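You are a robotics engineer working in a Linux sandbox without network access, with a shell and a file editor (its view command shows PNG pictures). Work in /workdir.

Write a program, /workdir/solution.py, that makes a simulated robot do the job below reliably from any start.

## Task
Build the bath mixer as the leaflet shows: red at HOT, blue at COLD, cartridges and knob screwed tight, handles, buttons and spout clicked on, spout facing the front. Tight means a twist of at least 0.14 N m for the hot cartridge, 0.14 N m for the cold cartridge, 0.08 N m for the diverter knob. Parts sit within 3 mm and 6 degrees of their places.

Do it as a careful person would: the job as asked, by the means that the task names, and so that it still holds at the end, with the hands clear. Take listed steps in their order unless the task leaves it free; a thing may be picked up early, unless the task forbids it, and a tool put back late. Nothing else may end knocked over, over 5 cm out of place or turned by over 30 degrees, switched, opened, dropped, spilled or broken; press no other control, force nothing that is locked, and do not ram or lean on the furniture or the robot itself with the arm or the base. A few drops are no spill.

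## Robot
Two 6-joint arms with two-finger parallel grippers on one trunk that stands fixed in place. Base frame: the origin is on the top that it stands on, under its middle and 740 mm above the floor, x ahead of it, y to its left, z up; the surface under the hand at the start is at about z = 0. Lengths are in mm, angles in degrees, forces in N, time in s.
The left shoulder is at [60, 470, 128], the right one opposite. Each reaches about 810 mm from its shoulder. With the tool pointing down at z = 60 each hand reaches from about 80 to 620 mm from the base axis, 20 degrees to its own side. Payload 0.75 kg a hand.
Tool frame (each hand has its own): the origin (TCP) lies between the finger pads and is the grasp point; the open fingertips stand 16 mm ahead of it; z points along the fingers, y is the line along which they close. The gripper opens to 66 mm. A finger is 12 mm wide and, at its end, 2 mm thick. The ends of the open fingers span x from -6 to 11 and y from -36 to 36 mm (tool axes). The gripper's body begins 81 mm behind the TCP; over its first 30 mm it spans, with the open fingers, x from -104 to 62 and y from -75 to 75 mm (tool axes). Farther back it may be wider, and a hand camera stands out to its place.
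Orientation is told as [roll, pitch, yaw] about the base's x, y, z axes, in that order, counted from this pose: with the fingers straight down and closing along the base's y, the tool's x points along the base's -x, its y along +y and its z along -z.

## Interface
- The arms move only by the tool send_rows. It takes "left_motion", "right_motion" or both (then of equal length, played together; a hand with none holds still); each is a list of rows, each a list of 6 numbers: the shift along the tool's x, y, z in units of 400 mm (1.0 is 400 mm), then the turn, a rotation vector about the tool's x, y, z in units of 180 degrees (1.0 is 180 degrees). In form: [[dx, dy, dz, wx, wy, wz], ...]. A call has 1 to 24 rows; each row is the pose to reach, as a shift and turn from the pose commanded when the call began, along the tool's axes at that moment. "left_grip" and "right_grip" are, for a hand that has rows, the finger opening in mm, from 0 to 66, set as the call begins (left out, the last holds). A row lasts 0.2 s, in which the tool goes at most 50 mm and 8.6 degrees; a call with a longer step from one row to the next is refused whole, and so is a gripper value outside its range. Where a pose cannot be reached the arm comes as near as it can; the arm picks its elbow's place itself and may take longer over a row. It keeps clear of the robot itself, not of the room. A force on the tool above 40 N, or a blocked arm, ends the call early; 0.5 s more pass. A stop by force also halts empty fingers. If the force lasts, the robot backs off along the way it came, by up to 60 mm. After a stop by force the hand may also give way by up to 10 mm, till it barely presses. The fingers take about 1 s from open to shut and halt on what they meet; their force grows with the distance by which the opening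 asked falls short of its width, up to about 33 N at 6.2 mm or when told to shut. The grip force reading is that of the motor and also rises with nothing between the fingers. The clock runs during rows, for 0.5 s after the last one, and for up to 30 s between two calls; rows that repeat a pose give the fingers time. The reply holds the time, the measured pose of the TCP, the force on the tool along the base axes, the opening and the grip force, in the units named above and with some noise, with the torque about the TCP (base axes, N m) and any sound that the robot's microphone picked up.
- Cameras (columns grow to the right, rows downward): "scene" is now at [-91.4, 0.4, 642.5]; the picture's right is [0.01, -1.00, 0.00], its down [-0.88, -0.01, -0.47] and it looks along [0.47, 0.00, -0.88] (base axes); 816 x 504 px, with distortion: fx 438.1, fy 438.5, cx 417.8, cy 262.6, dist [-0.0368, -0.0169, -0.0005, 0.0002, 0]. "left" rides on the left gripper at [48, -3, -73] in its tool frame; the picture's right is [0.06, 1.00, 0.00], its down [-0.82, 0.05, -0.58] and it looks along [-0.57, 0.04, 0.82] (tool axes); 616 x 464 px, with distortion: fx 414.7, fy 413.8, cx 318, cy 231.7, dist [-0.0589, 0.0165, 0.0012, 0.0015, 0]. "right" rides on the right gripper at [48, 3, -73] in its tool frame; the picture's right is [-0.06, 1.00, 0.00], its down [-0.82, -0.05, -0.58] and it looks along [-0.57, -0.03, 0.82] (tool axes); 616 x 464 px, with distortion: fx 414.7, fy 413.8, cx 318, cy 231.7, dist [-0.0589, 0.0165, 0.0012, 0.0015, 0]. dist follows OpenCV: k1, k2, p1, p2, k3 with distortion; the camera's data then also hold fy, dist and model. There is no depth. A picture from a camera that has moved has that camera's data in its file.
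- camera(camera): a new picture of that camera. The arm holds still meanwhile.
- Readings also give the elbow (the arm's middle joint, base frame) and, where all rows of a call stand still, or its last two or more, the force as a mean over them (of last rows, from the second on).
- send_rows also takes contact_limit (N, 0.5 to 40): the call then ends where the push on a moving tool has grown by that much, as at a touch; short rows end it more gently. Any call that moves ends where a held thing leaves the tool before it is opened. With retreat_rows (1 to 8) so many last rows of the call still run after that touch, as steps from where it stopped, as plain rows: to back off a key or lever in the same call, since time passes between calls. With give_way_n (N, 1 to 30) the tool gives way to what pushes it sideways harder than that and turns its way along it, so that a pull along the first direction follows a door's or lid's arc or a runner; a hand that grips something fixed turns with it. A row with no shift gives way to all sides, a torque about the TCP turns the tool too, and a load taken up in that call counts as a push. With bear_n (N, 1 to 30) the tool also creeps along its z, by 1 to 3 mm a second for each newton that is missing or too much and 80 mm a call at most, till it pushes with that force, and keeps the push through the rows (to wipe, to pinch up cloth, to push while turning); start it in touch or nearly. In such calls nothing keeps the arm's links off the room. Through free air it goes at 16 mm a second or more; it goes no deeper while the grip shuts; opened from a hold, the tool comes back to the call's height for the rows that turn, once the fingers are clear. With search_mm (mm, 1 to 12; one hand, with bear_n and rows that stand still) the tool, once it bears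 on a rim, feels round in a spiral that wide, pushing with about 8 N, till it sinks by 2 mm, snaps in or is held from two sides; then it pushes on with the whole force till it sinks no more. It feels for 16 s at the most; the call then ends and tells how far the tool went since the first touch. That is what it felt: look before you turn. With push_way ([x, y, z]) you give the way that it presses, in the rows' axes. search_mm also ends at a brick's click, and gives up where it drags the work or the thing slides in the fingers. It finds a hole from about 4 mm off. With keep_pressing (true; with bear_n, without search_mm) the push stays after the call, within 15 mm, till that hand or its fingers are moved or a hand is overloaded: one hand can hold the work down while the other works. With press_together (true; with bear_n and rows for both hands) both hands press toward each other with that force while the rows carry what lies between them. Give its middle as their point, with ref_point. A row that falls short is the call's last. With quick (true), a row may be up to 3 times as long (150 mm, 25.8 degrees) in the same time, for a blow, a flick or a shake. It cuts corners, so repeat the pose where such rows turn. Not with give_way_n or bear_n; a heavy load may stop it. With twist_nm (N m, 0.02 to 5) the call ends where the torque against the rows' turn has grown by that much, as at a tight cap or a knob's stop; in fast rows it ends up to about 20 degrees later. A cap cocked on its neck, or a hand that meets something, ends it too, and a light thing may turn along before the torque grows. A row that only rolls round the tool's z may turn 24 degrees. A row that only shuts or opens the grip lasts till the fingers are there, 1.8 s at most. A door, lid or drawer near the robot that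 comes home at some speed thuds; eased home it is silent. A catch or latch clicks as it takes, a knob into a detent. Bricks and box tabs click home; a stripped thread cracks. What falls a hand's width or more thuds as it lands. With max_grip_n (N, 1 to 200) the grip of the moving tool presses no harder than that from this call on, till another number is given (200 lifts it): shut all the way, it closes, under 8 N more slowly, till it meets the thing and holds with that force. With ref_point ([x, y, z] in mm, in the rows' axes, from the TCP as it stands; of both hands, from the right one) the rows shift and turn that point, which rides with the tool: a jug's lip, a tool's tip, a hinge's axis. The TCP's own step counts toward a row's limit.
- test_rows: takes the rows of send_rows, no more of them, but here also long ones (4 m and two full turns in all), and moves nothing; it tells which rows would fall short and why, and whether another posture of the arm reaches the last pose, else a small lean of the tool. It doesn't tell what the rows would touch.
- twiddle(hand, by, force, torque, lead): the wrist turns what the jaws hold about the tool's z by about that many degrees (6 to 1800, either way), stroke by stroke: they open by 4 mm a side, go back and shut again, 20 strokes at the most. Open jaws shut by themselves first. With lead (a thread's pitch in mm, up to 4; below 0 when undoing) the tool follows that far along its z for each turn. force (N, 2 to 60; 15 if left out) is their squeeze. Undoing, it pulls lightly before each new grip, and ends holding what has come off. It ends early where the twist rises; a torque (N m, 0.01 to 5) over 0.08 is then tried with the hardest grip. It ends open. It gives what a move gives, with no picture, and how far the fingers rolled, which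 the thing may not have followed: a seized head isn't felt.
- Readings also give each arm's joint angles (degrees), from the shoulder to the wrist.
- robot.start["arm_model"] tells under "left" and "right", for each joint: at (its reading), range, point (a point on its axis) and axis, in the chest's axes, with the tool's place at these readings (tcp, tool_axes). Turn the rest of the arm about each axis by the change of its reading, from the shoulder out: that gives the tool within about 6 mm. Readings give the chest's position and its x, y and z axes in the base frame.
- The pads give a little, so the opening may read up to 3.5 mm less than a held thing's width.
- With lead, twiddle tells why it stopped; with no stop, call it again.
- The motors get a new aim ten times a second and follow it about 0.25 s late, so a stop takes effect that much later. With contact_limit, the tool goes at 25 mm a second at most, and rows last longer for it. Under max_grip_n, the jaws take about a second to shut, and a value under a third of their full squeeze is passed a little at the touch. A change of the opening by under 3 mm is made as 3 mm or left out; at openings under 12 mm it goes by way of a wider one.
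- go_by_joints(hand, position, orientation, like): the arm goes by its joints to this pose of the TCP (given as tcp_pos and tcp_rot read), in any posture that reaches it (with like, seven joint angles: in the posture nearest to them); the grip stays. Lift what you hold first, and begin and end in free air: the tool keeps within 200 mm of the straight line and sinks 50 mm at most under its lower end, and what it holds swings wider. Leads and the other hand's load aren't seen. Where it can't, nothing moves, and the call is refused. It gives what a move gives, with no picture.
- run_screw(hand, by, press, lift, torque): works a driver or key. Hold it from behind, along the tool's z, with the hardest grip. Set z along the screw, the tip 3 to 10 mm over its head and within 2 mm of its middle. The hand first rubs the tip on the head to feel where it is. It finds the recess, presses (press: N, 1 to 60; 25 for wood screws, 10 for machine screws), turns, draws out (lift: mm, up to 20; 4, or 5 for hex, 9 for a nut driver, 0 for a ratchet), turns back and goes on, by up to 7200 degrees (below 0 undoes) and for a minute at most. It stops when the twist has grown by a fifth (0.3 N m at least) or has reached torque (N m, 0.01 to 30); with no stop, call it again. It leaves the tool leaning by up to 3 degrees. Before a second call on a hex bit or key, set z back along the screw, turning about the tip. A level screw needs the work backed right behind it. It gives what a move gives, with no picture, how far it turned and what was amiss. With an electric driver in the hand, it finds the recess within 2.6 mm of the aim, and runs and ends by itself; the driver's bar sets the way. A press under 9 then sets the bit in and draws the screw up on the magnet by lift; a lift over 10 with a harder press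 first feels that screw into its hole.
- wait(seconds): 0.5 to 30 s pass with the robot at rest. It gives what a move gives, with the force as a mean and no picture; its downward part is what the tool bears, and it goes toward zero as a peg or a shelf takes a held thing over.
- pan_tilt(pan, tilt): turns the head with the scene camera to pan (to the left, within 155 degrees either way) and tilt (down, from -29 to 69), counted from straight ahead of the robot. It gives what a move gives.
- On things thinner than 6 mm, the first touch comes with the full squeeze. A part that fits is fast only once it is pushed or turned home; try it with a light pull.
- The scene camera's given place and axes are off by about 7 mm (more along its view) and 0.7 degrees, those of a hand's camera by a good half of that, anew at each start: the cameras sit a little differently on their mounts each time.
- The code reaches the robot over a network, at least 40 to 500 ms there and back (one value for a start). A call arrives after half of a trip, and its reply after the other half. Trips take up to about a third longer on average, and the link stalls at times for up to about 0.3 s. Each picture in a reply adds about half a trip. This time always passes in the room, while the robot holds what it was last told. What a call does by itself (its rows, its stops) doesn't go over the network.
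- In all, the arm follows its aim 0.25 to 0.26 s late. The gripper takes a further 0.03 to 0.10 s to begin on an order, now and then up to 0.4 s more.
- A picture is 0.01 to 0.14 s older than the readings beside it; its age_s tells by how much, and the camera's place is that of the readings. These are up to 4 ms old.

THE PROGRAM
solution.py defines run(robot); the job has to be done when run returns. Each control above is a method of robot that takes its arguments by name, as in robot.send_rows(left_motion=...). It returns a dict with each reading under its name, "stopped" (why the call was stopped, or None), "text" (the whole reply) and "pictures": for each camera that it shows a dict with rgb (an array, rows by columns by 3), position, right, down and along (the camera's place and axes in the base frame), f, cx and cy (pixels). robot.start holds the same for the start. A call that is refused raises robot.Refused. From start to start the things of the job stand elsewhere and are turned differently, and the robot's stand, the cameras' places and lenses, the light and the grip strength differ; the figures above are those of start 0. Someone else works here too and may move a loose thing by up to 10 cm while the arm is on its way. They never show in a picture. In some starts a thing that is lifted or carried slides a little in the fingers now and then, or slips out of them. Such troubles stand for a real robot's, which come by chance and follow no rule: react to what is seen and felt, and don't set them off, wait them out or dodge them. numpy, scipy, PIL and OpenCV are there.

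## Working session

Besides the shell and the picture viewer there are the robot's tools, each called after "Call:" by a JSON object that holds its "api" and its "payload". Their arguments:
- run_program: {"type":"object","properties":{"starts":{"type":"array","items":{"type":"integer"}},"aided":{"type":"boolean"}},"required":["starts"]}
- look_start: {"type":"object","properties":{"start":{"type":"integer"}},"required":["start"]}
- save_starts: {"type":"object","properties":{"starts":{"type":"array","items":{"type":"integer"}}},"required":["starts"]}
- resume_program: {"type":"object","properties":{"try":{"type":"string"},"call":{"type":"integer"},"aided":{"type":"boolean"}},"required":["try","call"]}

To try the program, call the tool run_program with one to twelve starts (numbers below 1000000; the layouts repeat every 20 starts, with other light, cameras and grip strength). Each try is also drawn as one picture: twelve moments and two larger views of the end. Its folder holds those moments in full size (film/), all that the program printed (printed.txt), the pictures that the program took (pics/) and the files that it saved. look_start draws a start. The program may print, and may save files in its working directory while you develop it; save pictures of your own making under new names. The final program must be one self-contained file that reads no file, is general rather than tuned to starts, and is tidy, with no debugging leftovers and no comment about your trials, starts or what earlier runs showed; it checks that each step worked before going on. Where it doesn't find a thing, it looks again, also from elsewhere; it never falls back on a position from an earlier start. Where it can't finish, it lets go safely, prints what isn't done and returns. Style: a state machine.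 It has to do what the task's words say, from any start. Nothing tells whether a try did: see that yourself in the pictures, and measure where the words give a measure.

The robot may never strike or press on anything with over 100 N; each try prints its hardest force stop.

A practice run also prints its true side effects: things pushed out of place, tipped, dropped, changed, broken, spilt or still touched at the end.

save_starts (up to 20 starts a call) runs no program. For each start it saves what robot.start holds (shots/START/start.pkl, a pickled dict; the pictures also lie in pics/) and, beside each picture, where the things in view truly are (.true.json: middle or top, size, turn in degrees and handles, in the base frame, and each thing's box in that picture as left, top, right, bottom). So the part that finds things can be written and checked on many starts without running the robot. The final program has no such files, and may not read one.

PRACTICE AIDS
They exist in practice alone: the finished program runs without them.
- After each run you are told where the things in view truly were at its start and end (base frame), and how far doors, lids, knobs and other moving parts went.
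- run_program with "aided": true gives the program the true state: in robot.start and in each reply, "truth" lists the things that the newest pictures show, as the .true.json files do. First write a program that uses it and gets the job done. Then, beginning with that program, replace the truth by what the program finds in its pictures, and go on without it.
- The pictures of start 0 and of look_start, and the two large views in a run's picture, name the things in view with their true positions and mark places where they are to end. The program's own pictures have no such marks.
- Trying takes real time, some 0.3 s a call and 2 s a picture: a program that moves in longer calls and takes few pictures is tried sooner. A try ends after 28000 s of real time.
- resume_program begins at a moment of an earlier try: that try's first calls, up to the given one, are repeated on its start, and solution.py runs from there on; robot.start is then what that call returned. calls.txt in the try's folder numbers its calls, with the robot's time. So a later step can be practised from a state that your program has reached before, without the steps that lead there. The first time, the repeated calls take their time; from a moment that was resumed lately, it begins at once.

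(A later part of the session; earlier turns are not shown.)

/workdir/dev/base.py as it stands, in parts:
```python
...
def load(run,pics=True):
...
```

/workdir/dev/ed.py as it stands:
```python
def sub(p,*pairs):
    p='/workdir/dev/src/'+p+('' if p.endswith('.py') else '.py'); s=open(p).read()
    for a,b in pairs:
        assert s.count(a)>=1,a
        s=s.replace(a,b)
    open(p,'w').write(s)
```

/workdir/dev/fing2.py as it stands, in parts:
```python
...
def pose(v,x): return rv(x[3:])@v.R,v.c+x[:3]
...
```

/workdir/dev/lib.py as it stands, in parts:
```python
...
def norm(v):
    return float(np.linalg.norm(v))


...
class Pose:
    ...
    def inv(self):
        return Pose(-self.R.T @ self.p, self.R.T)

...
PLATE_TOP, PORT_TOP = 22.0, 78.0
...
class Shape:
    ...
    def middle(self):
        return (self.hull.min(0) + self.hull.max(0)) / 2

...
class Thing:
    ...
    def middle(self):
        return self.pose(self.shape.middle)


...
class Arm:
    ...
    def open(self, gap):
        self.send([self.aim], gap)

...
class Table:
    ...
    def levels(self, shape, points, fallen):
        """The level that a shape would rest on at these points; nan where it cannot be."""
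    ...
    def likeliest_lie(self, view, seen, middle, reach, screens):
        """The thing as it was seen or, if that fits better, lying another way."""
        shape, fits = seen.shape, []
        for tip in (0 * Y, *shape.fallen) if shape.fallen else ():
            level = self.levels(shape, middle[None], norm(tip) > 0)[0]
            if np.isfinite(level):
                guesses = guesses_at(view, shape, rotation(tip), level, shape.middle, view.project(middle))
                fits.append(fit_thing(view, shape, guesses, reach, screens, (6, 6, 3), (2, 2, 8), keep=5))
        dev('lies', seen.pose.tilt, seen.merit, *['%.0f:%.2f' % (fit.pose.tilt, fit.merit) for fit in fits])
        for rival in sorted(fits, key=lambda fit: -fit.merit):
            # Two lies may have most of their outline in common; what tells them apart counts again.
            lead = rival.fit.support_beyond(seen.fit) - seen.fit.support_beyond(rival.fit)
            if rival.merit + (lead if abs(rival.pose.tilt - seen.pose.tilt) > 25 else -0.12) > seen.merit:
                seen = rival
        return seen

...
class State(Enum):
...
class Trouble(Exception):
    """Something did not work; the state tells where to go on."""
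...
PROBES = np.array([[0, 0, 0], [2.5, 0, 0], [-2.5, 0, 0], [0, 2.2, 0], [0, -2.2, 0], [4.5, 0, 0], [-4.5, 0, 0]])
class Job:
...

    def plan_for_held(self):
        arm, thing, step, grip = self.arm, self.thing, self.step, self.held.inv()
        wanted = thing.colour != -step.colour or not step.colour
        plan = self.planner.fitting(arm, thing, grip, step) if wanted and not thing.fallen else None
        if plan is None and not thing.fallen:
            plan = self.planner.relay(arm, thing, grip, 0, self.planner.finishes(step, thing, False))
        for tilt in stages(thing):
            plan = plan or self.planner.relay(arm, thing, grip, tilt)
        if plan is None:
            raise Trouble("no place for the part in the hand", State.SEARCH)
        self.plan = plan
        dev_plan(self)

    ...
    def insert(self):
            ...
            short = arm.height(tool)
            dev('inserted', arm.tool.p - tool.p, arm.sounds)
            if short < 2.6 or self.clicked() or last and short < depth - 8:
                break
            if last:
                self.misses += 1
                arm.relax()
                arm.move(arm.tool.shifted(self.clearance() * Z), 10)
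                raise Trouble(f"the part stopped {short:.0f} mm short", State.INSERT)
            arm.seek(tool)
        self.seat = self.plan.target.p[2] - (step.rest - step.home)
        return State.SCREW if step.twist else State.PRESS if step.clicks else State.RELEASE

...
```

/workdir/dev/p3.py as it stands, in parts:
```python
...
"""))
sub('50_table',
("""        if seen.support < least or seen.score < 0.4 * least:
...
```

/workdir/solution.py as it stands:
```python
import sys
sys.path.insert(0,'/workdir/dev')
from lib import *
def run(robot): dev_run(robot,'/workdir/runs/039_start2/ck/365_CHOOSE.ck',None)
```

```bash
cd /workdir/dev; grep -A6 "^KNOB" src_035/35_parts.py; python3 - <<'E'
import pickle
for o in pickle.load(open('reg.pkl','rb')):
    if 'knob' in o['name'] or '042' in o['run']: print(o['run'],o['k'],o['name'],o['old'],o['new'],o['lies'],o['d'].round(1),round(o['t0']),round(o['t1']))
E
```

```text
KNOB = Shape("diverter knob", 29, 14, [Rod.post(13.1, 18, 29), Rod.post(7, 0, 18)],
             [polygon(corners(12, 13.75, 29), 3, 0.2), polygon(corners(12, 13.75, 18), 3, 0.2)], [],
             {"white": np.vstack([corners(4, 3, 26), corners(8, 9, 26)])},
             period=30, width=27, tips=17, seat=0, jaws=15, fallen=(68 * Y, 90 * Y, 180 * Y))
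CARTRIDGE = Shape("cartridge", 58, 14,
                  [Rod.post(11.9, 17, 31), Rod.post(3.9, 31, 57), Rod.post(13.1, 12, 17), Rod.post(9.7, 0, 12)],
                  [polygon(corners(6, 13.85, 31, 30), 7), polygon(corners(6, 13.85, 17.1, 30), 4),
028_start40 307 diverter knob 0.91 0.71 0.50 1.42 1:1.40 65:0.72 89:0.67 179:0.61 [ 0.2  1.2 -0.8] 0 0
028_start43 339 diverter knob 0.98 0.76 0.51 1.52 2:1.52 66:0.82 88:0.68 179:0.62 [ 0.5  1.1 -0.6] 0 0
032_start49 369 diverter knob 0.96 0.74 0.45 1.42 1:1.40 64:0.77 91:0.64 179:0.62 [ 0.   1.  -0.4] 0 0
032_start49 396 diverter knob 0.25 0.32 68.1 0.54 0:0.59 66:0.60 90:0.92 179:0.43 [-4.  -1.2  6.7] 68 90
032_start49 404 diverter knob 0.06 0.0 0.09 0.00 0:0.02 66:0.02 90:0.03 180:0.00 [0. 0. 0.] 0 0
032_start49 414 diverter knob 0.08 0.05 0.06 0.05 0:0.02 66:0.02 90:0.02 180:0.01 [0. 0. 0.] 0 0
032_start49 425 diverter knob 0.19 0.13 0.03 0.24 0:0.16 66:0.45 90:0.40 180:0.13 [0. 0. 0.] 0 0
032_start49 435 diverter knob 0.38 0.29 0.21 0.57 1:0.53 66:0.30 90:0.76 180:0.19 [0. 0. 0.] 0 0
032_start49 447 diverter knob 0.08 0.11 0.10 0.19 1:0.31 69:0.66 91:0.45 179:0.18 [0. 0. 0.] 0 0
032_start49 461 diverter knob 0.33 0.24 0.09 0.43 0:0.38 63:0.68 90:0.14 179:0.36 [0. 0. 0.] 0 0
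032_start51 370 diverter knob 1.0 0.8 0.49 1.60 1:1.64 66:0.84 90:0.60 180:0.80 [ 0.9 -1.  -1.2] 0 0
032_start52 402 diverter knob 0.94 0.76 0.68 1.52 1:1.52 65:0.80 89:0.67 179:0.73 [ 0.7  0.8 -0.4] 0 0
032_start54 367 diverter knob 0.94 0.71 0.39 1.38 1:1.38 64:0.66 88:0.70 179:0.54 [ 0.9  0.3 -0.2] 0 0
032_start54 386 diverter knob 0.96 0.75 0.42 1.40 1:1.39 64:0.62 90:0.59 180:0.69 [ 0.9 -0.2 -0.3] 0 0
032_start54 405 diverter knob 0.96 0.76 0.42 1.42 1:1.43 64:0.64 89:0.55 179:0.61 [ 0.9 -0.2 -0.2] 0 0
032_start54 424 diverter knob 0.94 0.75 0.41 1.40 1:1.38 64:0.61 90:0.58 178:0.65 [ 0.9 -0.2 -0.3] 0 0
032_start54 443 diverter knob 0.96 0.77 0.39 1.44 1:1.44 64:0.64 90:0.67 179:0.64 [ 1.  -0.2 -0.6] 0 0
032_start54 462 diverter knob 0.96 0.73 0.50 1.36 1:1.37 64:0.58 89:0.53 179:0.62 [ 0.9 -0.2 -0.1] 0 0
032_start54 481 diverter knob 0.94 0.72 0.42 1.35 1:1.37 64:0.59 89:0.59 180:0.59 [ 0.9 -0.2 -0.2] 0 0
032_start54 500 diverter knob 0.92 0.75 0.41 1.40 1:1.45 64:0.61 90:0.60 179:0.67 [ 0.9 -0.3 -0.4] 0 0
032_start54 519 diverter knob 0.92 0.71 0.42 1.32 1:1.37 64:0.71 89:0.61 180:0.59 [ 1.  -0.3 -0.4] 0 0
032_start54 538 diverter knob 0.94 0.72 0.39 1.35 1:1.38 64:0.64 90:0.58 180:0.63 [ 1.  -0.3 -0.4] 0 0
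032_start54 557 diverter knob 0.94 0.75 0.49 1.39 1:1.40 64:0.58 89:0.58 179:0.57 [ 0.9 -0.2 -0.2] 0 0
032_start55 408 diverter knob 0.94 0.73 0.67 1.45 2:1.50 65:0.73 88:0.53 179:0.69 [ 0.9  0.6 -0.4] 0 0
032_start57 392 diverter knob 0.98 0.81 0.67 1.62 1:1.67 65:0.72 88:0.71 179:0.85 [ 1.1 -0.4 -0.6] 0 0
032_start59 373 diverter knob 0.94 0.76 0.68 1.52 2:1.52 65:0.77 89:0.76 178:0.75 [ 0.9  0.4 -0.5] 0 0
035_start60 369 diverter knob 0.94 0.77 0.56 1.55 1:1.55 66:0.70 89:0.66 179:0.73 [ 1.2 -0.3 -0.6] 0 0
035_start66 379 diverter knob 1.0 0.81 0.37 1.62 1:1.64 66:0.86 90:0.59 179:0.71 [ 0.5  1.1 -0.8] 0 0
035_start68 380 diverter knob 1.0 0.79 0.39 1.57 1:1.55 65:0.82 90:0.64 179:0.71 [ 0.8  0.9 -0.8] 0 0
035_start69 398 diverter knob 0.94 0.73 0.47 1.45 1:1.45 65:0.80 89:0.72 178:0.60 [ 0.5  1.1 -0.8] 0 0
035_start74 355 diverter knob 1.0 0.81 0.46 1.62 1:1.64 66:0.77 89:0.70 179:0.78 [ 1.4  0.2 -1. ] 0 0
035_start74 401 diverter knob 1.0 0.79 0.50 1.57 1:1.60 65:0.91 89:0.64 180:0.75 [ 0.9  0.7 -0.6] 0 0
/042_start2 372 cartridge 0.77 0.77 95.7 1.62 2:0.62 95:1.48 96:1.57 [0. 0. 0.] 95 96
/042_start2 393 cartridge 0.27 0.27 96.0 0.34 1:0.46 96:0.33 95:0.43 [0. 0. 0.] 96 96
/042_start2 403 cartridge 0.68 0.68 95.9 0.97 0:0.63 97:0.70 97:0.96 [0. 0. 0.] 95 96
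/042_start2 441 cartridge 0.81 0.81 0.08 1.74 0:1.75 96:0.38 95:0.40 [0. 0. 0.] 0 0
/042_start2 522 cartridge 0.69 0.69 95.9 1.53 1:0.57 97:0.94 97:1.43 [0. 0. 0.] 95 96
/042_start2 550 cartridge 0.72 0.72 95.9 1.50 1:0.54 95:1.34 96:1.48 [0. 0. 0.] 96 96
/042_start2 571 cartridge 0.76 0.76 95.9 1.66 1:0.69 95:1.27 97:1.66 [0. 0. 0.] 95 96
/042_start2 600 cartridge 0.8 0.8 95.8 1.72 1:0.37 95:1.63 96:1.75 [0. 0. 0.] 96 96
/042_start2 632 cartridge 0.87 0.87 0.23 1.85 0:1.87 95:0.37 97:0.37 [0. 0. 0.] 0 0
/042_start2 699 shroud 0.74 0.91 0.34 1.82 [-0.  -0.  27.5] 0 180
/042_start2 754 shroud 0.63 0.63 0.51 1.08 1:0.83 91:0.80 180:0.61 [0. 0. 0.] 0 0
```

```bash
cd /workdir/dev; cat src/60_planning.py
```

```text
# ---------------------------------------------------------------- planning

PAD_MIDDLE = 12.0       # the jaws bear on a part this far ahead of the TCP
HANDY_SPOT = np.array([200, 0, 0])      # in easy reach of both arms
EASY_COST = 10.0        # a plan with no more awkwardness than this is taken at once
RELAY_COST = 14.0       # setting a part down on the way is worth this much awkwardness


def grasp(shape, yaw, lean, slide=0.0):
    """The tool's pose in a part's frame; it leans about the line along which the jaws close."""
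    axes = rotation(yaw * Z) @ DOWN @ rotation(lean * Y)
    return Pose((shape.tips + TIPS - PAD_MIDDLE + slide) * Z, axes) @ Pose([-shape.seat, 0, -PAD_MIDDLE])


def grasp_yaws(thing):
    shape = thing.shape
    if 20 < thing.pose.tilt < 160 and shape is not HANDLE:
        level = heading(np.cross(Z, thing.pose.R.T @ Z)) - 90
        return [level, level + 180]
    if shape is SPOUT:
        return [shape.jaws + offset for offset in (0, -9, 9)]
    return shape.jaws + np.arange(0, 360, shape.period or 15)


def stages(thing):
    """The tilts at which a thing may be set down, best first. A hand can tip it by little more than 90 degrees."""
    return [90, 180] if thing.pose.tilt > 120 else [0, 8, thing.pose.tilt] if thing.fallen else [0]


def holds(thing, tilt):
    """The leans and slides of the grips in which a thing may be brought to that tilt, best first."""
    now = thing.pose.tilt if thing.fallen else 0
    leans = [lean for lean in range(-175, 181, 5) if max(abs(abs(lean) - now), abs(abs(lean) - tilt)) < 56]
    ideal = 0 if thing.shape is HANDLE and tilt < 20 else (now + tilt) / 2      # the spokes leave little room to lean
    slides = (-5, -7) if now > 120 else (0, 12, 24) if thing.shape is SPOUT and now else (0,)
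    return [(lean, slide) for slide in slides for lean in sorted(leans, key=lambda lean: abs(abs(lean) - ideal))[:15]]


def opening(shape):
    return min(shape.width + 20, OPEN)


def backed_off(arm, thing, tool):
    """The tool drawn back till the fingertips are clear of the thing, leaning as the arm's reach demands."""
    local = tool.inv()(thing.pose(thing.shape.hull))
    between = local[np.abs(local[:, 0]) < 30, 2]
    back = max(TIPS - between.min(initial=TIPS) + HOVER, 0)
    tool = tool @ Pose(-back * Z)
    axis = unit(np.cross(Z, arm.chain.shoulder - tool.p))
    leaning = (tool.turned(rotation(lean * axis), tool(TIPS * Z)) for lean in np.arange(0, back / 6, 1.5))
    return next((pose for pose in leaning if arm.reaches(pose)), tool)


def aloft(arm, pose, level, radius=1e3):
    """The pose raised to that level and drawn toward the shoulder till it is within reach and radius."""
    pose = pose.shifted(max(level - pose.p[2], 0) * Z)
    inward = (arm.chain.shoulder - pose.p) * [1, 1, 0]
    for drawn in np.arange(max(norm(inward) - radius, 0), max(norm(inward) - 200, 1), 8):
        if arm.reaches(pose.shifted(unit(inward) * drawn)):
            return pose.shifted(unit(inward) * drawn)
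    return pose


def overlook(arm, thing, grip):
    """An upright pose that has the whole thing in the camera's view: turned like that grip, or else outward."""
    axes, points = (thing.pose @ grip).R, thing.pose(thing.shape.hull)
    level = points[:, 2].max() + 60 + thing.shape.span / 3
    outward = rotation(heading(thing.middle - arm.chain.shoulder) * Z) @ DOWN
    for axes in (turn_onto(axes[:, 2], -Z) @ axes, outward):
        overhang = max(((points - thing.middle) @ axes[:, 0]).max() - 25, 0)
        pose = Pose(thing.middle * [1, 1, 0] + overhang * axes[:, 0] + level * Z, axes)
        if arm.reaches(pose):
            break
    return aloft(arm, pose, level)


def awkwardness(arm, poses, gap, solids):
    """How near the arm comes to its limits and to other things at these poses; inf if too near."""
    joints = np.array([arm.joints(pose) for pose in poses])
    if not all(arm.allows(q) for q in joints) or abs(joints[0, 5]) > 163:
        return np.inf
    room = np.min([arm.room(q, gap, solids) for q in joints[:2]], axis=0)
    if room.min() < 0.5:
        return np.inf
    crowding = np.maximum(12 - room[1:], 0)
    return (0.1 * (crowding ** 2).max() + np.abs(joints[0, 5]) / 70 + max(40 - joints[:, 2].min(), 0) / 3
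            + max(joints[:, 2].max() - 148, 0) / 2 + max(joints[:, 4].max() - 110, 0) / 3)


@dataclass
class Plan:
    """How to move a thing: grip is the tool in its frame, target its pose when it is down."""
    arm: Arm
    thing: Thing
    grip: Pose
    target: Pose
    cost: float
    step: Step = None       # none if it only goes to another place on the table
    gap: float = 0.0        # the opening of the jaws, if they only drag it


def cheapest(plans):
    return min((plan for plan in plans if plan and plan.cost < np.inf), key=lambda plan: plan.cost, default=None)


class Planner:
    """Chooses the arm, the grip and the way for moving one thing."""

    def __init__(self, table, arms):
        self.table, self.arms = table, arms

    def lift(self, thing):
        """How far a thing has to go straight up before it is free."""
        plumb = thing.middle * [1, 1, 0] + np.arange(0, 160, 2)[:, None] * Z
        under = np.min([solid.distance(plumb) for solid in self.table.solids(thing)], axis=0) < 2
        return max(plumb[under, 2].max() - thing.pose(thing.shape.hull)[:, 2].min(), 0) + 12

    def pick_cost(self, arm, thing, grip, pose):
        tool, there = pose @ grip, Thing(thing.shape, pose)
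        poses = [tool, backed_off(arm, there, tool), tool.shifted(28 * Z)]
        return awkwardness(arm, poses, opening(thing.shape), self.table.solids(thing) + there.solids)

    def put_cost(self, arm, thing, grip, target, rise):
        tool, there = target.shifted(1.5 * Z) @ grip, Thing(thing.shape, target)
        poses = [tool, backed_off(arm, there, tool), tool.shifted(rise * Z)]
        return awkwardness(arm, poses, thing.shape.width + 14, self.table.solids(thing))

    def best_pick(self, arm, thing, lean, slide=0.0):
        grips = [grasp(thing.shape, yaw, lean, slide) for yaw in grasp_yaws(thing)]
        return min(((self.pick_cost(arm, thing, grip, thing.pose), grip) for grip in grips), key=lambda pair: pair[0])

    def fitting(self, arm, thing, grip, step, cost=0.0):
        """The best of the equal ways in which a part in this grip can go onto the body."""
        plans = []
        for yaw in np.arange(0, 360, thing.shape.period if step.clicks and thing.shape.period else 20):
            target = self.table.body @ Pose.upright([*step.at, step.rest], yaw)
            put = self.put_cost(arm, thing, grip, target, step.over + HOVER - step.rest)
            # The camera, which looks along the tool's -x, is best turned to the middle of the body.
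            put += 2 + 2 * (target @ grip).R[:, 0] @ unit((self.table.body([*PORTS["hub"], step.rest]) - target.p))
            if step.twist:
                put += max(arm.joints(target @ grip)[5] + 20, 0) / 40
            plans.append(Plan(arm, thing, grip, target, cost + put, step))
        return cheapest(plans)

    def finishes(self, step, thing, picked):
        """The best plan to mount a part, either picked where it is or as if it stood at hand."""
        shape, best = thing.shape, None
        for lean in sorted(range(-16, 17, 2), key=abs):
            price = abs(lean) * (2.0 if step.twist or shape is HANDLE else 0.7)
            for arm in self.arms:
                pick, grip = self.best_pick(arm, thing, lean) if picked else (0, grasp(shape, shape.jaws, lean))
                if price + pick < (best.cost if best else np.inf):
                    best = cheapest([best, self.fitting(arm, thing, grip, step, price + pick)])
        return best

    def mounting(self, step, thing):
        """The plan that brings a part onto the body or, failing that, to a better place."""
        finish = self.finishes(step, thing, False)
        direct = None if thing.fallen else self.finishes(step, thing, True)
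        patience = np.inf if thing.shape is SPOUT else RELAY_COST * (1 + 2 * thing.moves)
        if not finish or direct and direct.cost < finish.cost + patience:
            return direct
        best = None
        for tilt, price in zip(stages(thing), (0, 2, 8)):
            for hold in holds(thing, tilt):
                for arm in self.arms:
                    cost, grip = self.best_pick(arm, thing, *hold)
                    if price + cost + 1 < (best.cost if best else np.inf):
                        relay = self.relay(arm, thing, grip, tilt, None if thing.fallen else finish, price + cost)
                        best = cheapest([best, relay])
                if best and (best.cost < EASY_COST or not thing.fallen):
                    return best
        return best or direct

    def relay(self, arm, thing, grip, tilt, finish=None, cost=0.0):
        """Sets a part down at that tilt, for the arm of the finishing plan or else for the same arm."""
        if thing.shape is SPOUT and tilt < 20:
            return self.nesting(arm, thing, grip, cost)
        jaws = grip.R[:, 1]
        lie = rotation(np.copysign(tilt, np.cross(Z, grip.R[:, 2]) @ jaws) * jaws)
        spots = [spot for spot in self.free_spots(thing, finish.target.p * [1, 1, 0] if finish else thing.middle)
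                 if all(norm((spot - a.chain.shoulder)[:2]) < 545 for a in (arm, finish.arm if finish else arm))]
        best = None
        for rank, spot in enumerate(spots[:12] + spots[12:140:8]):
            price = cost + rank / 2 + (self.handiness(finish, spot) if finish else 0)
            for yaw in np.arange(0, 360, 30) if price < np.inf else ():
                there = Thing(thing.shape, thing.shape.resting(rotation(yaw * Z) @ lie).shifted(spot))
                total = price + self.put_cost(arm, thing, grip, there.pose, 20)
                if total < (best.cost if best else np.inf) and not finish:
                    total += self.next_pick_cost(arm, thing, there)
                best = cheapest([best, Plan(arm, thing, grip, there.pose, total)])
            if best and best.cost < cost + 10:
                break
        return best

    def nesting(self, arm, thing, grip, cost):
        """Stands the spout in its block, if possible with its outlet on the post."""
        plans = []
        for block in self.table.all_of(SPOUT_BLOCK):
            others = self.table.solids(block)[1:] if thing in self.table.carried else self.table.assembly()
            for yaw in np.arange(-180, 180, 15):
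                target = block.pose @ Pose.upright([*NESTING.at, NESTING.rest], yaw)
                if gaps(target(SPOUT.hull), others).min() > 15:
                    put = self.put_cost(arm, thing, grip, target, NESTING.over + HOVER) + 8 * (yaw != 0)
                    plans.append(Plan(arm, thing, grip, target, cost + put, NESTING))
        return cheapest(plans)

    def free_spots(self, thing, near):
        """Places on the table with room for a thing and a hand, those on its way first."""
        spots = np.mgrid[110:520:20, -400:401:20, 10:11].reshape(3, -1).T.astype(float)
        room = np.min([solid.distance(spots) for solid in self.table.solids(thing)[1:]], axis=0) - thing.shape.span / 2
        spots, room = spots[room > 22] * [1, 1, 0], room[room > 22]
        way = np.linalg.norm(spots - thing.pose.p, axis=1) / 2 + np.linalg.norm(spots - near, axis=1)
        return spots[np.argsort(way + 4 * np.maximum(50 - room, 0))]

    def handiness(self, finish, spot):
        """What it would cost to pick the thing from that spot for the finishing plan."""
        return min(self.pick_cost(finish.arm, finish.thing, finish.grip, Pose.upright(spot, yaw))
                   for yaw in np.arange(0, 360, 30))

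    def next_pick_cost(self, arm, thing, there):
        """What it would cost to pick the thing from there for its next stage."""
        lean, slide = holds(there, stages(there)[0])[0] if there.shape is not HANDLE else (there.pose.tilt / 2, 0)
        return min(self.pick_cost(arm, thing, grasp(thing.shape, yaw, sign * lean, slide), there.pose)
                   for yaw in grasp_yaws(there)[::1 + len(grasp_yaws(there)) // 8] for sign in (1, -1))

    def dragging(self, thing):
        """The plan that draws a thing away from what it lies against, by whatever part of it the jaws have room for."""
        solids, points = self.table.solids(thing), np.vstack([solid.skin(5) for solid in thing.solids])

        def crowding(way):
            shortfall = [np.maximum(20 - gaps(points + share * way, solids[1:]), 0) for share in (0.3, 0.6, 1)]
            return np.sum(np.square(shortfall)) / 20 + norm(thing.middle + way - HANDY_SPOT)

        way, plans = min(corners(12, 45, 0), key=crowding), []
        for solid in thing.solids[::1 + len(thing.solids) // 6]:
            for yaw, lean in ((yaw, lean) for yaw in range(0, 360, 15) for lean in (0, -30, 30)):
                tips = Pose([*solid.middle[:2], max(solid.middle[2] - 7, points[:, 2].min() + 4)],
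                            rotation(yaw * Z) @ DOWN @ rotation(lean * Y))
                local = tips.inv()(points)
                across = local[np.abs(local[:, 0]) < 8, 1]
                tool = tips @ Pose([-3.4, (across.min() + across.max()) / 2, -TIPS])
                gap = min(np.ptp(across) + 11, OPEN)
                for arm in self.arms:
                    cost = gap / 8 + abs(lean) / 5 + awkwardness(arm, [tool, tool @ Pose(-40 * Z)], gap,
                                                                 solids + thing.solids)
                    if cost < np.inf:
                        cost += awkwardness(arm, [tool.shifted(way), tool.shifted(way + 30 * Z)], gap, solids)
                    plans.append(Plan(arm, thing, thing.pose.inv() @ tool, thing.pose.shifted(way), cost, gap=gap))
        return cheapest(plans)


def route(arm, goal, solids, load=None):
    """Legs of joint paths to the goal: up, across and down, as low as is safe. None if there is no way."""
    start, ends = arm.tool, [arm.q, arm.joints(goal)]
    end_room = [arm.room(q, arm.gap, solids, load).min() for q in ends]
    best = np.inf, None
    for level, radius in [(level, 1e3) for level in (0, 100, 135, 170, 205, 240)] + [(240, 380), (280, 280)]:
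        up, over = aloft(arm, start, level, radius), aloft(arm, goal, level, radius)
        first, last = arm.joints(up), arm.joints(over)
        count = int(np.max(np.abs(last - first) * np.maximum(LEVER, 2)) / 26) + 1
        legs = [arm.straight(start, up), list(np.linspace(first, last, count + 1)[1:]), arm.straight(over, goal)]
        path = [q for leg in legs for q in leg]
        if not np.all((np.array(path) > JOINT_LOW - 4) & (np.array(path) < JOINT_HIGH + 2)):
            continue
        shortfall = 0.0
        for q in path:
            room = arm.room(q, arm.gap, solids, load).min()
            wanted = min([26] + [ease + 0.3 * norm((q - end) * LEVER) for ease, end in zip(end_room, ends)])
            shortfall += max(wanted - room, 0) ** 2 if room > min(2, *end_room) - 1 else np.inf
        if shortfall + level / 10 < best[0]:
            moving = [norm(up.p - start.p) > 3, True, norm(over.p - goal.p) > 3]
            best = shortfall + level / 10, [leg for leg, moves in zip(legs, moving) if moves]
        if shortfall < 4:
            break
    return best[1]
```

```bash
cd /workdir/dev; cat src/40_arm.py
```

```text
# ---------------------------------------------------------------- an arm with its gripper and camera

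# Corners of the finger on the tool's +y side, from the plane that it closes to: the near and far
# end of the tip, the tip's outer corner, and one point each up its outer and its far edge.
FINGER = np.array([[8.3, 0.07, 16], [-1.47, -0.13, 15.6], [8.3, 1.7, 16], [14.45, 15.2, -15], [-23.6, 6.05, -45]])
OPEN = 66.0
TIPS = 16.0             # the fingertips are this far ahead of the TCP
HOVER = 11.0            # the hand looks last from this far over where it will touch
JOINT_LOW = np.array([-170, -95, 25, -100, 8, -171])
JOINT_HIGH = np.array([170, 66, 168, 100, 120, 171])

# The room that a hand takes: its fingers' cross sections (z, x from, x to, thickness) and its body.
FINGER_SECTIONS = np.array([[16, -2, 9, 2], [-15, -13, 15, 16], [-45, -24, 21, 27], [-81, -35, 28, 40]])
FINGER_SKIN = np.array([[x, y, z] for a, b in zip(FINGER_SECTIONS, FINGER_SECTIONS[1:])
                        for z, low, high, thickness in np.linspace(a, b, 5)
                        for x in np.linspace(low, high, 4) for y in (0, thickness)])
HAND = [Box(Pose([0, 0, -96]), (40, 75, 15)), Box(Pose([-52, 0, -111]), (52, 34, 30)),
        Box(Pose([50, 0, -86]), (15, 24, 25)), Rod([0, 0, -111], [0, 0, -225], 42)]
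HAND_SKIN = np.vstack([solid.skin(22) for solid in HAND])


def fingers(gap):
    return [(FINGER + [0, gap / 2, 0]) * [1, side, 1] for side in (1, -1)]


def finger_outline(gap):
    curves = []
    for near, far, outer, outer_up, far_up in fingers(gap):
        curves += [line(near, far, 10, 0.12), line(near, outer, 2, 0.35),
                   line(outer, outer_up, 24, 0.04), line(far, far_up, 24, 0.04)]
    return np.vstack(curves)


class Chain:
    """The arm's kinematics; joints are heading, shoulder, elbow, forearm roll, wrist, tool roll."""

    def __init__(self, model, chest):
        points = np.array(model["point"], float)
        upper = points[3] - points[1]
        self.shoulder = points[1] + np.round(chest)
        self.upper, self.fore = norm(upper), norm(points[5] - points[3])
        self.hand = norm(model["tcp"] - points[5])
        self.crook = angle_between(upper, Z) * np.sign(upper @ np.cross(model["axis"][1], Z)) - model["at"][1]

    def forward(self, q):
        plane = rotation(q[0] * Z)
        upper, fore = plane @ rotation((q[1] + self.crook) * Y), plane @ rotation((q[1] + q[2]) * Y)
        R = fore @ rotation(q[3] * Z) @ rotation(q[4] * Y) @ rotation(q[5] * Z)
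        return Pose(self.shoulder + self.upper * upper[:, 2] + self.fore * fore[:, 2] + self.hand * R[:, 2], R)

    def points(self, q):
        """The elbow, the wrist and the TCP."""
        elbow = self.shoulder + self.upper * rotation(q[0] * Z) @ rotation((q[1] + self.crook) * Y) @ Z
        return np.vstack([elbow, self.forward(q)([-self.hand * Z, 0 * Z])])

    def links(self, q):
        """The upper arm and the forearm."""
        elbow, wrist, _ = self.points(q)
        return [Rod(self.shoulder, elbow, 50), Rod(elbow, wrist, 38)]

    def levers(self, q):
        """For each joint, in m, the levers of weights at the elbow, the wrist and the TCP."""
        heights = self.points(q)[:, 2]
        return np.array([heights - self.points(q + step)[:, 2] for step in 0.1 * np.eye(6)]) / np.radians(100)

    def inverse(self, pose):
        """The joints for a pose, with the elbow up; out of reach, those of the stretched arm."""
        wrist = pose.p - self.hand * pose.R[:, 2] - self.shoulder
        cosine = (wrist @ wrist - self.upper ** 2 - self.fore ** 2) / (2 * self.upper * self.fore)
        bend = np.arccos(np.clip(cosine, -1, 1))
        raised = np.arctan2(self.fore * np.sin(bend), self.upper + self.fore * np.cos(bend))
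        shoulder = angle_between(wrist, Z) - np.degrees(raised) - self.crook
        elbow = np.degrees(bend) + self.crook
        rest = (rotation(heading(wrist) * Z) @ rotation((shoulder + elbow) * Y)).T @ pose.R
        return np.array([heading(wrist), shoulder, elbow, heading(rest[:, 2]),
                         angle_between(rest[:, 2], Z), heading([-rest[2, 0], rest[2, 1]])])


# What may be wrong in an arm's readings, and by about how much: the zeros of the joints, the place
# and lean of the shoulder, the place and lean of the camera on the hand.
ERRORS = np.array([0.9, 0.3, 0.3, 2.5, 2.5, 3.0, 8, 8, 1.5, 0.3, 0.3, 0.4, 0.2, 0.7, 0.25, 0.25])

# The soft joints: the arm's weights at the elbow, the wrist and the TCP in N, how far each joint
# gives to a N m, and how far it trails its command, by itself and as a share of its sag.
WEIGHTS = np.array([7.5, 5.3, 3.2])
GIVE = np.array([0.45, 0.19, 0.21, 0.6, 0.3, 0.5])
PLAY, LOADED_PLAY = np.array([0.1, 0.3, 0.2, 0.09, 0.13, 0.1]), 0.48
LEVER = np.radians([450, 500, 380, 200, 200, 40])       # mm at the fingertips to a degree


class Arm:
    """One arm. Poses going in and out are true ones, as far as the calibration knows them."""

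    def __init__(self, robot, side):
        self.robot, self.side = robot, side
        self.chain = Chain(robot.start["arm_model"][side], robot.start["chest position"])
        self.errors = np.zeros(len(ERRORS))
        self.sightings = []
        self.barred = []                # joints at which the arm would meet the robot's own body
        self.sounds = ""
        self.note(robot.start)
        self.sense = np.zeros(6)        # which way each joint went last
        self.aim = self.command(self.q)
        self.fit_mount(View(robot.start["pictures"][side]))

    def note(self, reply):
        self.reply = reply
        roll, pitch, yaw = reply[self.side + "_tcp_rot"]
        axes = rotation(yaw * Z) @ rotation(pitch * Y) @ rotation(roll * X) @ DOWN
        self.q = self.chain.inverse(Pose(reply[self.side + "_tcp_pos"], axes))
        self.gap = reply[self.side + "_finger_gap"]
        self.twist = reply[self.side + "_moment"][2]
        self.push = reply[self.side + "_wrist_force"][2]
        self.sounds += "".join(line for line in reply.get("text", "").splitlines() if line.startswith("heard"))

    # ---- the camera and the calibration

    def fit_mount(self, view):
        """Finds the camera's place on the hand from the fingers in its picture."""
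        view.pose = self.chain.forward(self.q).inv() @ view.pose
        guesses = nearer_and_farther(view, [Pose()], range(-11, 12, 2))
        tips = finger_outline(self.gap)
        guess = search(view, lambda eye: tips[tips[:, 2] > 0], guesses, 34)[0]
        fit = refine(view, lambda eye: tips, guess, (3, 3, 4), 0.25, reaches=(6, 3, 2), prior=Pose(),
                     pivot=view.eye)
        self.mount = fit.pose.inv() @ view.pose
        return fit

    def look(self):
        view = View(self.robot.camera(camera=self.side)["pictures"][self.side])
        self.place_view(view)
        return view

    def place_view(self, view):
        view.pose = self.mount
        covered = np.zeros((view.height, view.width), np.uint8)
        share = np.linspace(0, 1, 12)[:, None]
        for side, (near, far, outer, outer_up, far_up) in zip((1, -1), fingers(self.gap)):
            edge = view.project(np.vstack([far_up + (far - far_up) * share, near,
                                           outer + (outer_up - outer) * share * 1.25]))
            beyond = view.width / 2 + side * view.width
            edge = np.vstack([edge, [beyond, edge[-1, 1]], [beyond, 2 * view.height],
                              [edge[0, 0], 2 * view.height]])
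            cv2.fillPoly(covered, [np.round(edge).astype(np.int32)], 1)
        view.clear = cv2.dilate(covered, np.ones((9, 9), np.uint8)) == 0
        view.pose = self.tool @ self.camera(self.errors)

    def base(self, errors):
        return Pose(errors[6:9]).turned(rotation([*errors[9:11], 0]), self.chain.shoulder)

    def actual(self, q, errors=None):
        errors = self.errors if errors is None else errors
        return self.base(errors) @ self.chain.forward(q + errors[:6])

    def camera(self, errors):
        """The camera's pose on the tool."""
        return Pose(errors[11:14], rotation([*errors[14:16], 0])) @ self.mount

    def joints(self, pose):
        """The readings that the joints give when the tool truly is at the pose."""
        return self.chain.inverse(self.base(self.errors).inv() @ pose) - self.errors[:6]

    @property
    def tool(self):
        return self.actual(self.q)

    def calibrate(self, fit, known):
        """Learns from a thing at a known pose, just fitted about its origin in a picture."""
        firmness = np.linalg.inv(np.linalg.inv(fit.information + 1e-6 * np.eye(6))
                                 + np.diag(np.repeat([0.5, 0.12], 3) ** 2))
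        in_camera = (self.tool @ self.camera(self.errors)).inv() @ fit.pose
        self.sightings.append((self.q, in_camera, known, np.linalg.cholesky(firmness).T))

        def misses(scaled):
            out = [scaled]
            for q, seen, there, weight in self.sightings:
                pose = self.actual(q, scaled * ERRORS) @ self.camera(scaled * ERRORS) @ seen
                miss = weight @ np.r_[pose.p - there.p, rotation_vector(pose.R @ there.R.T)]
                out.append(miss / (1 + miss @ miss / 25) ** 0.25)
            return np.concatenate(out)

        self.errors = least_squares(misses, self.errors / ERRORS, max_nfev=8).x * ERRORS

    # ---- the room that it needs

    def allows(self, q):
        barred = any(np.all(np.abs(q - other) < [6, 4, 3, 10, 7, 20]) for other in self.barred)
        return bool(np.all((q > JOINT_LOW) & (q < JOINT_HIGH))) and not barred

    def reaches(self, pose):
        return self.allows(self.joints(pose))

    def clears_body(self, pose):
        """Asks the robot whether the arm, if it has to fold up for this pose, keeps clear of its own shoulder."""
        q = self.joints(pose)
        if q[2] > 125 and "no clear posture" in self.robot.test_rows(**self.motion([q + [0, 0, 1, 0, 0, 0]]))["text"]:
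            self.barred.append(q)
        return self.allows(q)

    def solids(self):
        both = Box(Pose([0, 0, -32]), (25, self.gap / 2 + 25, 48))
        return self.chain.links(self.q) + [solid.at(self.tool) for solid in HAND + [both]]

    def room(self, q, gap, solids, load=None):
        """The distance to each solid at these joints; the hand's body keeps a margin of its own."""
        tool = self.actual(q)
        finger = FINGER_SKIN + [0, gap / 2, 0]
        near = np.vstack([finger, finger * [1, -1, 1]] + ([] if load is None else [load]))
        far = np.vstack([tool(HAND_SKIN), self.chain.links(q)[1].skin(60)])
        return np.minimum(gaps(tool(near), solids), gaps(far, solids) - 6)

    # ---- moving

    def motion(self, aims):
        """The argument that commands the joints of aims, one row each."""
        start = self.chain.forward(self.aim).inv()
        steps = [start @ self.chain.forward(q) for q in aims]
        return {self.side + "_motion": [np.r_[step.p / 400, rotation_vector(step.R) / 180].tolist() for step in steps]}

    def send(self, aims, grip=None, **options):
        """Tells whether the call ran to its end."""
        if grip is not None:
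            options[self.side + "_grip"] = float(np.clip(grip, 0, OPEN))
        self.note(self.robot.send_rows(**self.motion(aims), **options))
        self.aim = self.q.copy() if self.reply["stopped"] else aims[-1]
        return not self.reply["stopped"]

    def rows(self, start, end, pace=44.0):
        """Aims that lead from start to end in steps that a row can make."""
        jump = self.chain.forward(start).inv() @ self.chain.forward(end)
        turn = np.abs(end - start)
        turns = turn[5] / 22 if turn[:5].max() < 1e-6 else max(norm(rotation_vector(jump.R)), turn.max()) / 7.5
        return list(np.linspace(start, end, int(max(norm(jump.p) / pace, turns)) + 2)[1:])

    def command(self, q, push=0.0):
        """The aim that brings the joints to q, against sag and play, and makes the tool push straight down."""
        sag = GIVE * (self.chain.levers(q) @ (WEIGHTS - [0, 0, push]))
        return q - sag + self.sense * (PLAY + LOADED_PLAY * np.abs(sag))

    def lead(self, path, pace=44.0, push=0.0):
        """Runs the joints along a path, which begins about where they are. Tells whether they were not stopped."""
        aims = [self.aim]
        for last, q in zip(path, path[1:]):
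            self.sense = np.where(np.abs(q - last) * LEVER > 0.15, np.sign(q - last), self.sense)
            aims += self.rows(aims[-1], self.command(q, push), pace)
        aims.append(aims[-1])
        return all(self.send(aims[k:k + 24]) for k in range(1, len(aims), 24))

    def follow(self, path, pace=44.0):
        """Leads through free air, where the end of the move tells what the command truly is."""
        free = self.lead([self.q, *path], pace)
        if free:
            self.aim = self.command(self.q)
        return free

    def straight(self, start, end, spacing=24.0):
        """The path of the joints on a straight line between two poses."""
        count = int(max(norm(end.p - start.p) / spacing, norm(rotation_vector(end.R @ start.R.T)) / 6)) + 1
        return [self.joints(start.toward(end, share)) for share in np.arange(1, count + 1) / count]

    def move(self, pose, spacing=24.0):
        return self.follow(self.straight(self.tool, pose, spacing))

    def settle(self, pose, sideways=0.8, along=1.5, tries=6):
        """Corrects till the fingertips are that near their place (a little less in the last tries) or blocked."""
        for count in range(tries):
            tips = self.tool(TIPS * Z)
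            miss, ease = pose.inv()(tips) - TIPS * Z, max(1, (count + 2) / 4)
            if norm(miss[:2]) < sideways * ease and abs(miss[2]) < along * ease:
                break
            # The play of a joint that has to turn back is made up for only in part, so that it does not overshoot.
            self.sense = self.sense * np.where((self.joints(pose) - self.q) * LEVER * self.sense < -0.15, 0.6, 1)
            self.aim = self.command(self.q)
            self.move(pose, 10)
            if norm(miss) > max(4, 4 * norm(self.tool(TIPS * Z) - tips)):
                break

    def height(self, pose):
        return self.tool.p[2] - pose.p[2]

    def line_up(self, pose, touch):
        """Comes down in small steps till it is right over the pose, a little higher than touch."""
        if self.height(pose) > touch + HOVER + 6:
            self.move(pose.shifted((touch + HOVER + 2) * Z), 8)
        for _ in range(7):
            if norm((self.tool(TIPS * Z) - pose(TIPS * Z))[:2]) < 0.6 and self.height(pose) < touch + 8:
                break
            self.move(pose.shifted(max(self.height(pose) - 3, touch + 4) * Z), 3)
        #D dev('lined up', self.tool.p - pose.p - touch * Z)

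    def bear(self, pose, down, push):
        """Goes slowly down the plumb line of a pose, with about that push where it is in touch."""
        level = pose.shifted(self.height(pose) * Z)
        return self.lead([self.joints(level), self.joints(level.shifted(-down * Z))], 3.0, push)

    def lower(self, pose, touch=0.0, most=9.0):
        """Goes down to a pose, most gently about the height touch, or till it has to push more than most."""
        push = 0.0
        while (height := self.height(pose)) > 0.5 and push <= most:
            down = min(height + 1, 7 if height < touch - 4 else 4)
            if not self.bear(pose, down, push):
                break
            #D dev('lowered', self.tool.p - pose.p, push, self.push)
            if height - self.height(pose) < down / 3:
                push += 4.5

    def relax(self):
        """Takes the push out of the command, short of lifting."""
        self.sense = np.array([0, 0.6, 0.6, 0, 0, 0])
        self.lead([self.q, self.q])

    def seek(self, pose):
        """Pushes lightly, feeling round for a hole, and goes down in it to the height of the pose."""
        if self.send([self.aim] * 3, bear_n=10, search_mm=4, push_way=(-Z @ self.tool.R).tolist()):
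            # Only a stop takes back what the search has added to the command.
            self.send(self.rows(self.aim, self.joints(self.tool.shifted(-12 * Z)) - self.q + self.aim, 1.5),
                      contact_limit=0.5)
        #D dev_reply(self)
        self.lower(pose.shifted((self.tool.p - pose.p) * [1, 1, 0]), np.inf)

    def roll(self, by, **options):
        return self.send(self.rows(self.aim, self.aim + [0, 0, 0, 0, 0, by]), **options)

    def open(self, gap):
        self.send([self.aim], gap)

    def shut(self, force=200):
        self.send([self.aim], 0, max_grip_n=force)
        self.pause()

    def pause(self):
        self.send([self.aim] * 3)
```

```bash
cd /workdir/dev; cat > /tmp/p.py <<'E'
from ed import sub
sub('50_table',('''        shape, fits = seen.shape, []
        for tip in (0 * Y, *shape.fallen) if shape.fallen else ():
            level = self.levels(shape, middle[None], norm(tip) > 0)[0]
''','''        shape, fits = seen.shape, []
        bottom = seen.pose(shape.hull)[:, 2].min()
        for tip in (0 * Y, *shape.fallen) if shape.fallen else ():
            level = bottom if bottom > PLATE_TOP + 20 else self.levels(shape, middle[None], norm(tip) > 0)[0]
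'''))
sub('70_job',('''    def plan_for_held(self):
        arm, thing, step, grip = self.arm, self.thing, self.step, self.held.inv()
        wanted = thing.colour != -step.colour or not step.colour
''','''    def plan_for_held(self, wanted=True):
        arm, thing, step, grip = self.arm, self.thing, self.step, self.held.inv()
        wanted = wanted and (thing.colour != -step.colour or not step.colour)
'''),('''                raise Trouble(f"the part stopped {short:.0f} mm short", State.INSERT)
''','''                if self.misses % (len(PROBES) if probing else 3):
                    raise Trouble(f"the part stopped {short:.0f} mm short", State.INSERT)
                self.plan_for_held(wanted=False)
                raise Trouble("the part does not go in, and is set down for a fresh look", State.CARRY)
'''))
E
PYTHONPATH=. python3 /tmp/p.py; cat build.py multi.py; cat cl.sh
```

```text
"""build.py            -> lib.py
build.py final      -> self-contained solution.py
build.py dev [checkpoint|-] [until] -> solution.py stub running lib with dev hooks
build.py eN.py      -> stub + experiment"""
import glob,sys,os,re
d=os.path.dirname(os.path.abspath(__file__))
src='\n\n'.join(open(f).read() for f in sorted(glob.glob(d+'/src/*.py')))
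open(d+'/lib.py','w').write(src.replace('#D ','')+'\n\n'+open(d+'/devhooks.py').read())
head="import sys\nsys.path.insert(0,'/workdir/dev')\nfrom lib import *\n"
a=sys.argv[1:]+[None]*3
if a[0]=='final': open(d+'/../solution.py','w').write(re.sub(r'^ *#D .*\n','',src,flags=re.M))
elif a[0]=='dev':
    ck=None
    if a[1] and a[1]!='-': r,n=a[1].split(':'); ck=sorted(glob.glob(f'/workdir/runs/{r}*/ck/{n}*.ck'),key=os.path.getmtime)[0]; print(ck)
    open(d+'/../solution.py','w').write(head+f"def run(robot): dev_run(robot,{ck!r},{a[2]})\n")
elif a[0]: open(d+'/../solution.py','w').write(head+open(d+'/'+a[0]).read())
"""multi.py run:call ...: a stub that picks its checkpoint by the robot's time and left hand position"""
import sys,glob,os,subprocess
from base import load
subprocess.run(['python3','build.py'])
table=[]
for a in sys.argv[1:]:
    r,n=a.split(':'); run=glob.glob(f'/workdir/runs/{r}*')[0]; ck=sorted(glob.glob(f'{run}/ck/{n}_*.ck'),key=os.path.getmtime)[0]
    L=load(run,False); i=int(n)-int(open(run+'/dev.txt').readline().split()[0])
    while 'left_tcp_pos' not in L[i][2]: i-=1
    table.append((L[i][2]['time_s'],ck))
print(table)
open('/workdir/solution.py','w').write("import sys\nsys.path.insert(0,'/workdir/dev')\nfrom lib import *\n"+f"def run(robot): dev_run(robot,min({table!r},key=lambda e:abs(e[0]-robot.start['time_s']))[1])\n")
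#!/bin/bash
# cl.sh run from to : condensed log
awk -v a=$2 -v b=$3 '$1>=a&&$1<=b' /workdir/runs/$1*/dev.txt | grep -v -- "-- \|lowered\|lined up\| head \| press \|stroke\|tighten\| body " | sed -E 's/ \[[-0-9. ]*\] \[[-0-9. ]*\] lean/ lean/; s/\.[0-9]( |\])/\1/g; s/valve //; s/the part //' | cut -c1-${4:-170}
```

```bash
cd /workdir/dev; python3 build.py dev 042_start2:692_CHOOSE; sed -i 's/^def run/import lib; lib.MOST_TROUBLES=16\ndef run/' ../solution.py; cat ../solution.py
```

```text
/workdir/runs/042_start2/ck/692_CHOOSE.ck
import sys
sys.path.insert(0,'/workdir/dev')
from lib import *
import lib; lib.MOST_TROUBLES=16
def run(robot): dev_run(robot,'/workdir/runs/042_start2/ck/692_CHOOSE.ck',None)
```

Call:
{"api": "resume_program", "payload": {"try": "042_start2", "call": 692}}

```text
start 2: the program ran to its end; ended at 2728 s after 609 calls; force stops 4, the hardest at 69 N; side effects: none; picture: runs/043_start2/film.png
truly, at the start (base frame, mm): valve seat middle [124.0, 332.0, 6.0], turned -25.0 degrees; valve shroud middle [289.0, 281.0, 14.0], turned -143.0 degrees; valve seat middle [374.0, 395.0, 6.0], turned 118.0 degrees; valve shroud middle [520.0, 197.0, 14.0], turned -69.0 degrees; spout collar middle [228.0, -285.0, 6.0], turned 66.0 degrees; hot cartridge middle [406.0, 298.0, 35.0], turned -80.0 degrees; hot cross handle middle [270.0, 364.0, 14.0], turned 23.0 degrees; hot index button middle [424.0, 195.0, 20.0], turned -80.0 degrees; cold cartridge middle [416.0, 244.0, 35.0], turned -80.0 degrees; cold cross handle middle [145.0, 209.0, 14.0], turned 94.0 degrees; cold index button middle [432.0, 151.0, 20.0], turned -80.0 degrees; bath spout middle [352.0, -316.0, 62.0], turned -118.0 degrees; diverter knob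 middle [145.0, -319.0, 15.0], turned -131.0 degrees; bath mixer body middle [370.0, -50.0, 42.0], turned -90.0 degrees; cartridge block middle [419.0, 224.0, 9.0], turned -80.0 degrees; spout block middle [354.0, -317.0, 36.0], turned -118.0 degrees
truly, at the end (base frame, mm): 
hot shroud: the arm was stopped in row 4 (left hand): the force on the tool passed its limit at 40 N (the readings are from after the stop); the commanded pose is now the measured one
hot shroud: mounted
cold shroud: mounted
diverter knob: mounted
hot handle: the part is not on the body
hot handle: the part is not as it was seen
hot handle: the part is not as it was seen
hot handle: the part is not as it was seen
hot handle: the part is not as it was seen
hot handle: the part is not as it was seen
hot handle: the part is not as it was seen
hot handle: the part is not as it was seen
hot handle: the part is not as it was seen
hot handle: the part is not as it was seen
hot handle: the part is not as it was seen
hot handle: the part is not as it was seen
hot handle: the part is not as it was seen
hot handle: the part is not as it was seen
hot handle: the part is not as it was seen
hot handle: the part is not as it was seen
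hot handle: the part is not as it was seen
Not done: hot handle, cold handle, hot button, cold button, collar, spout
```

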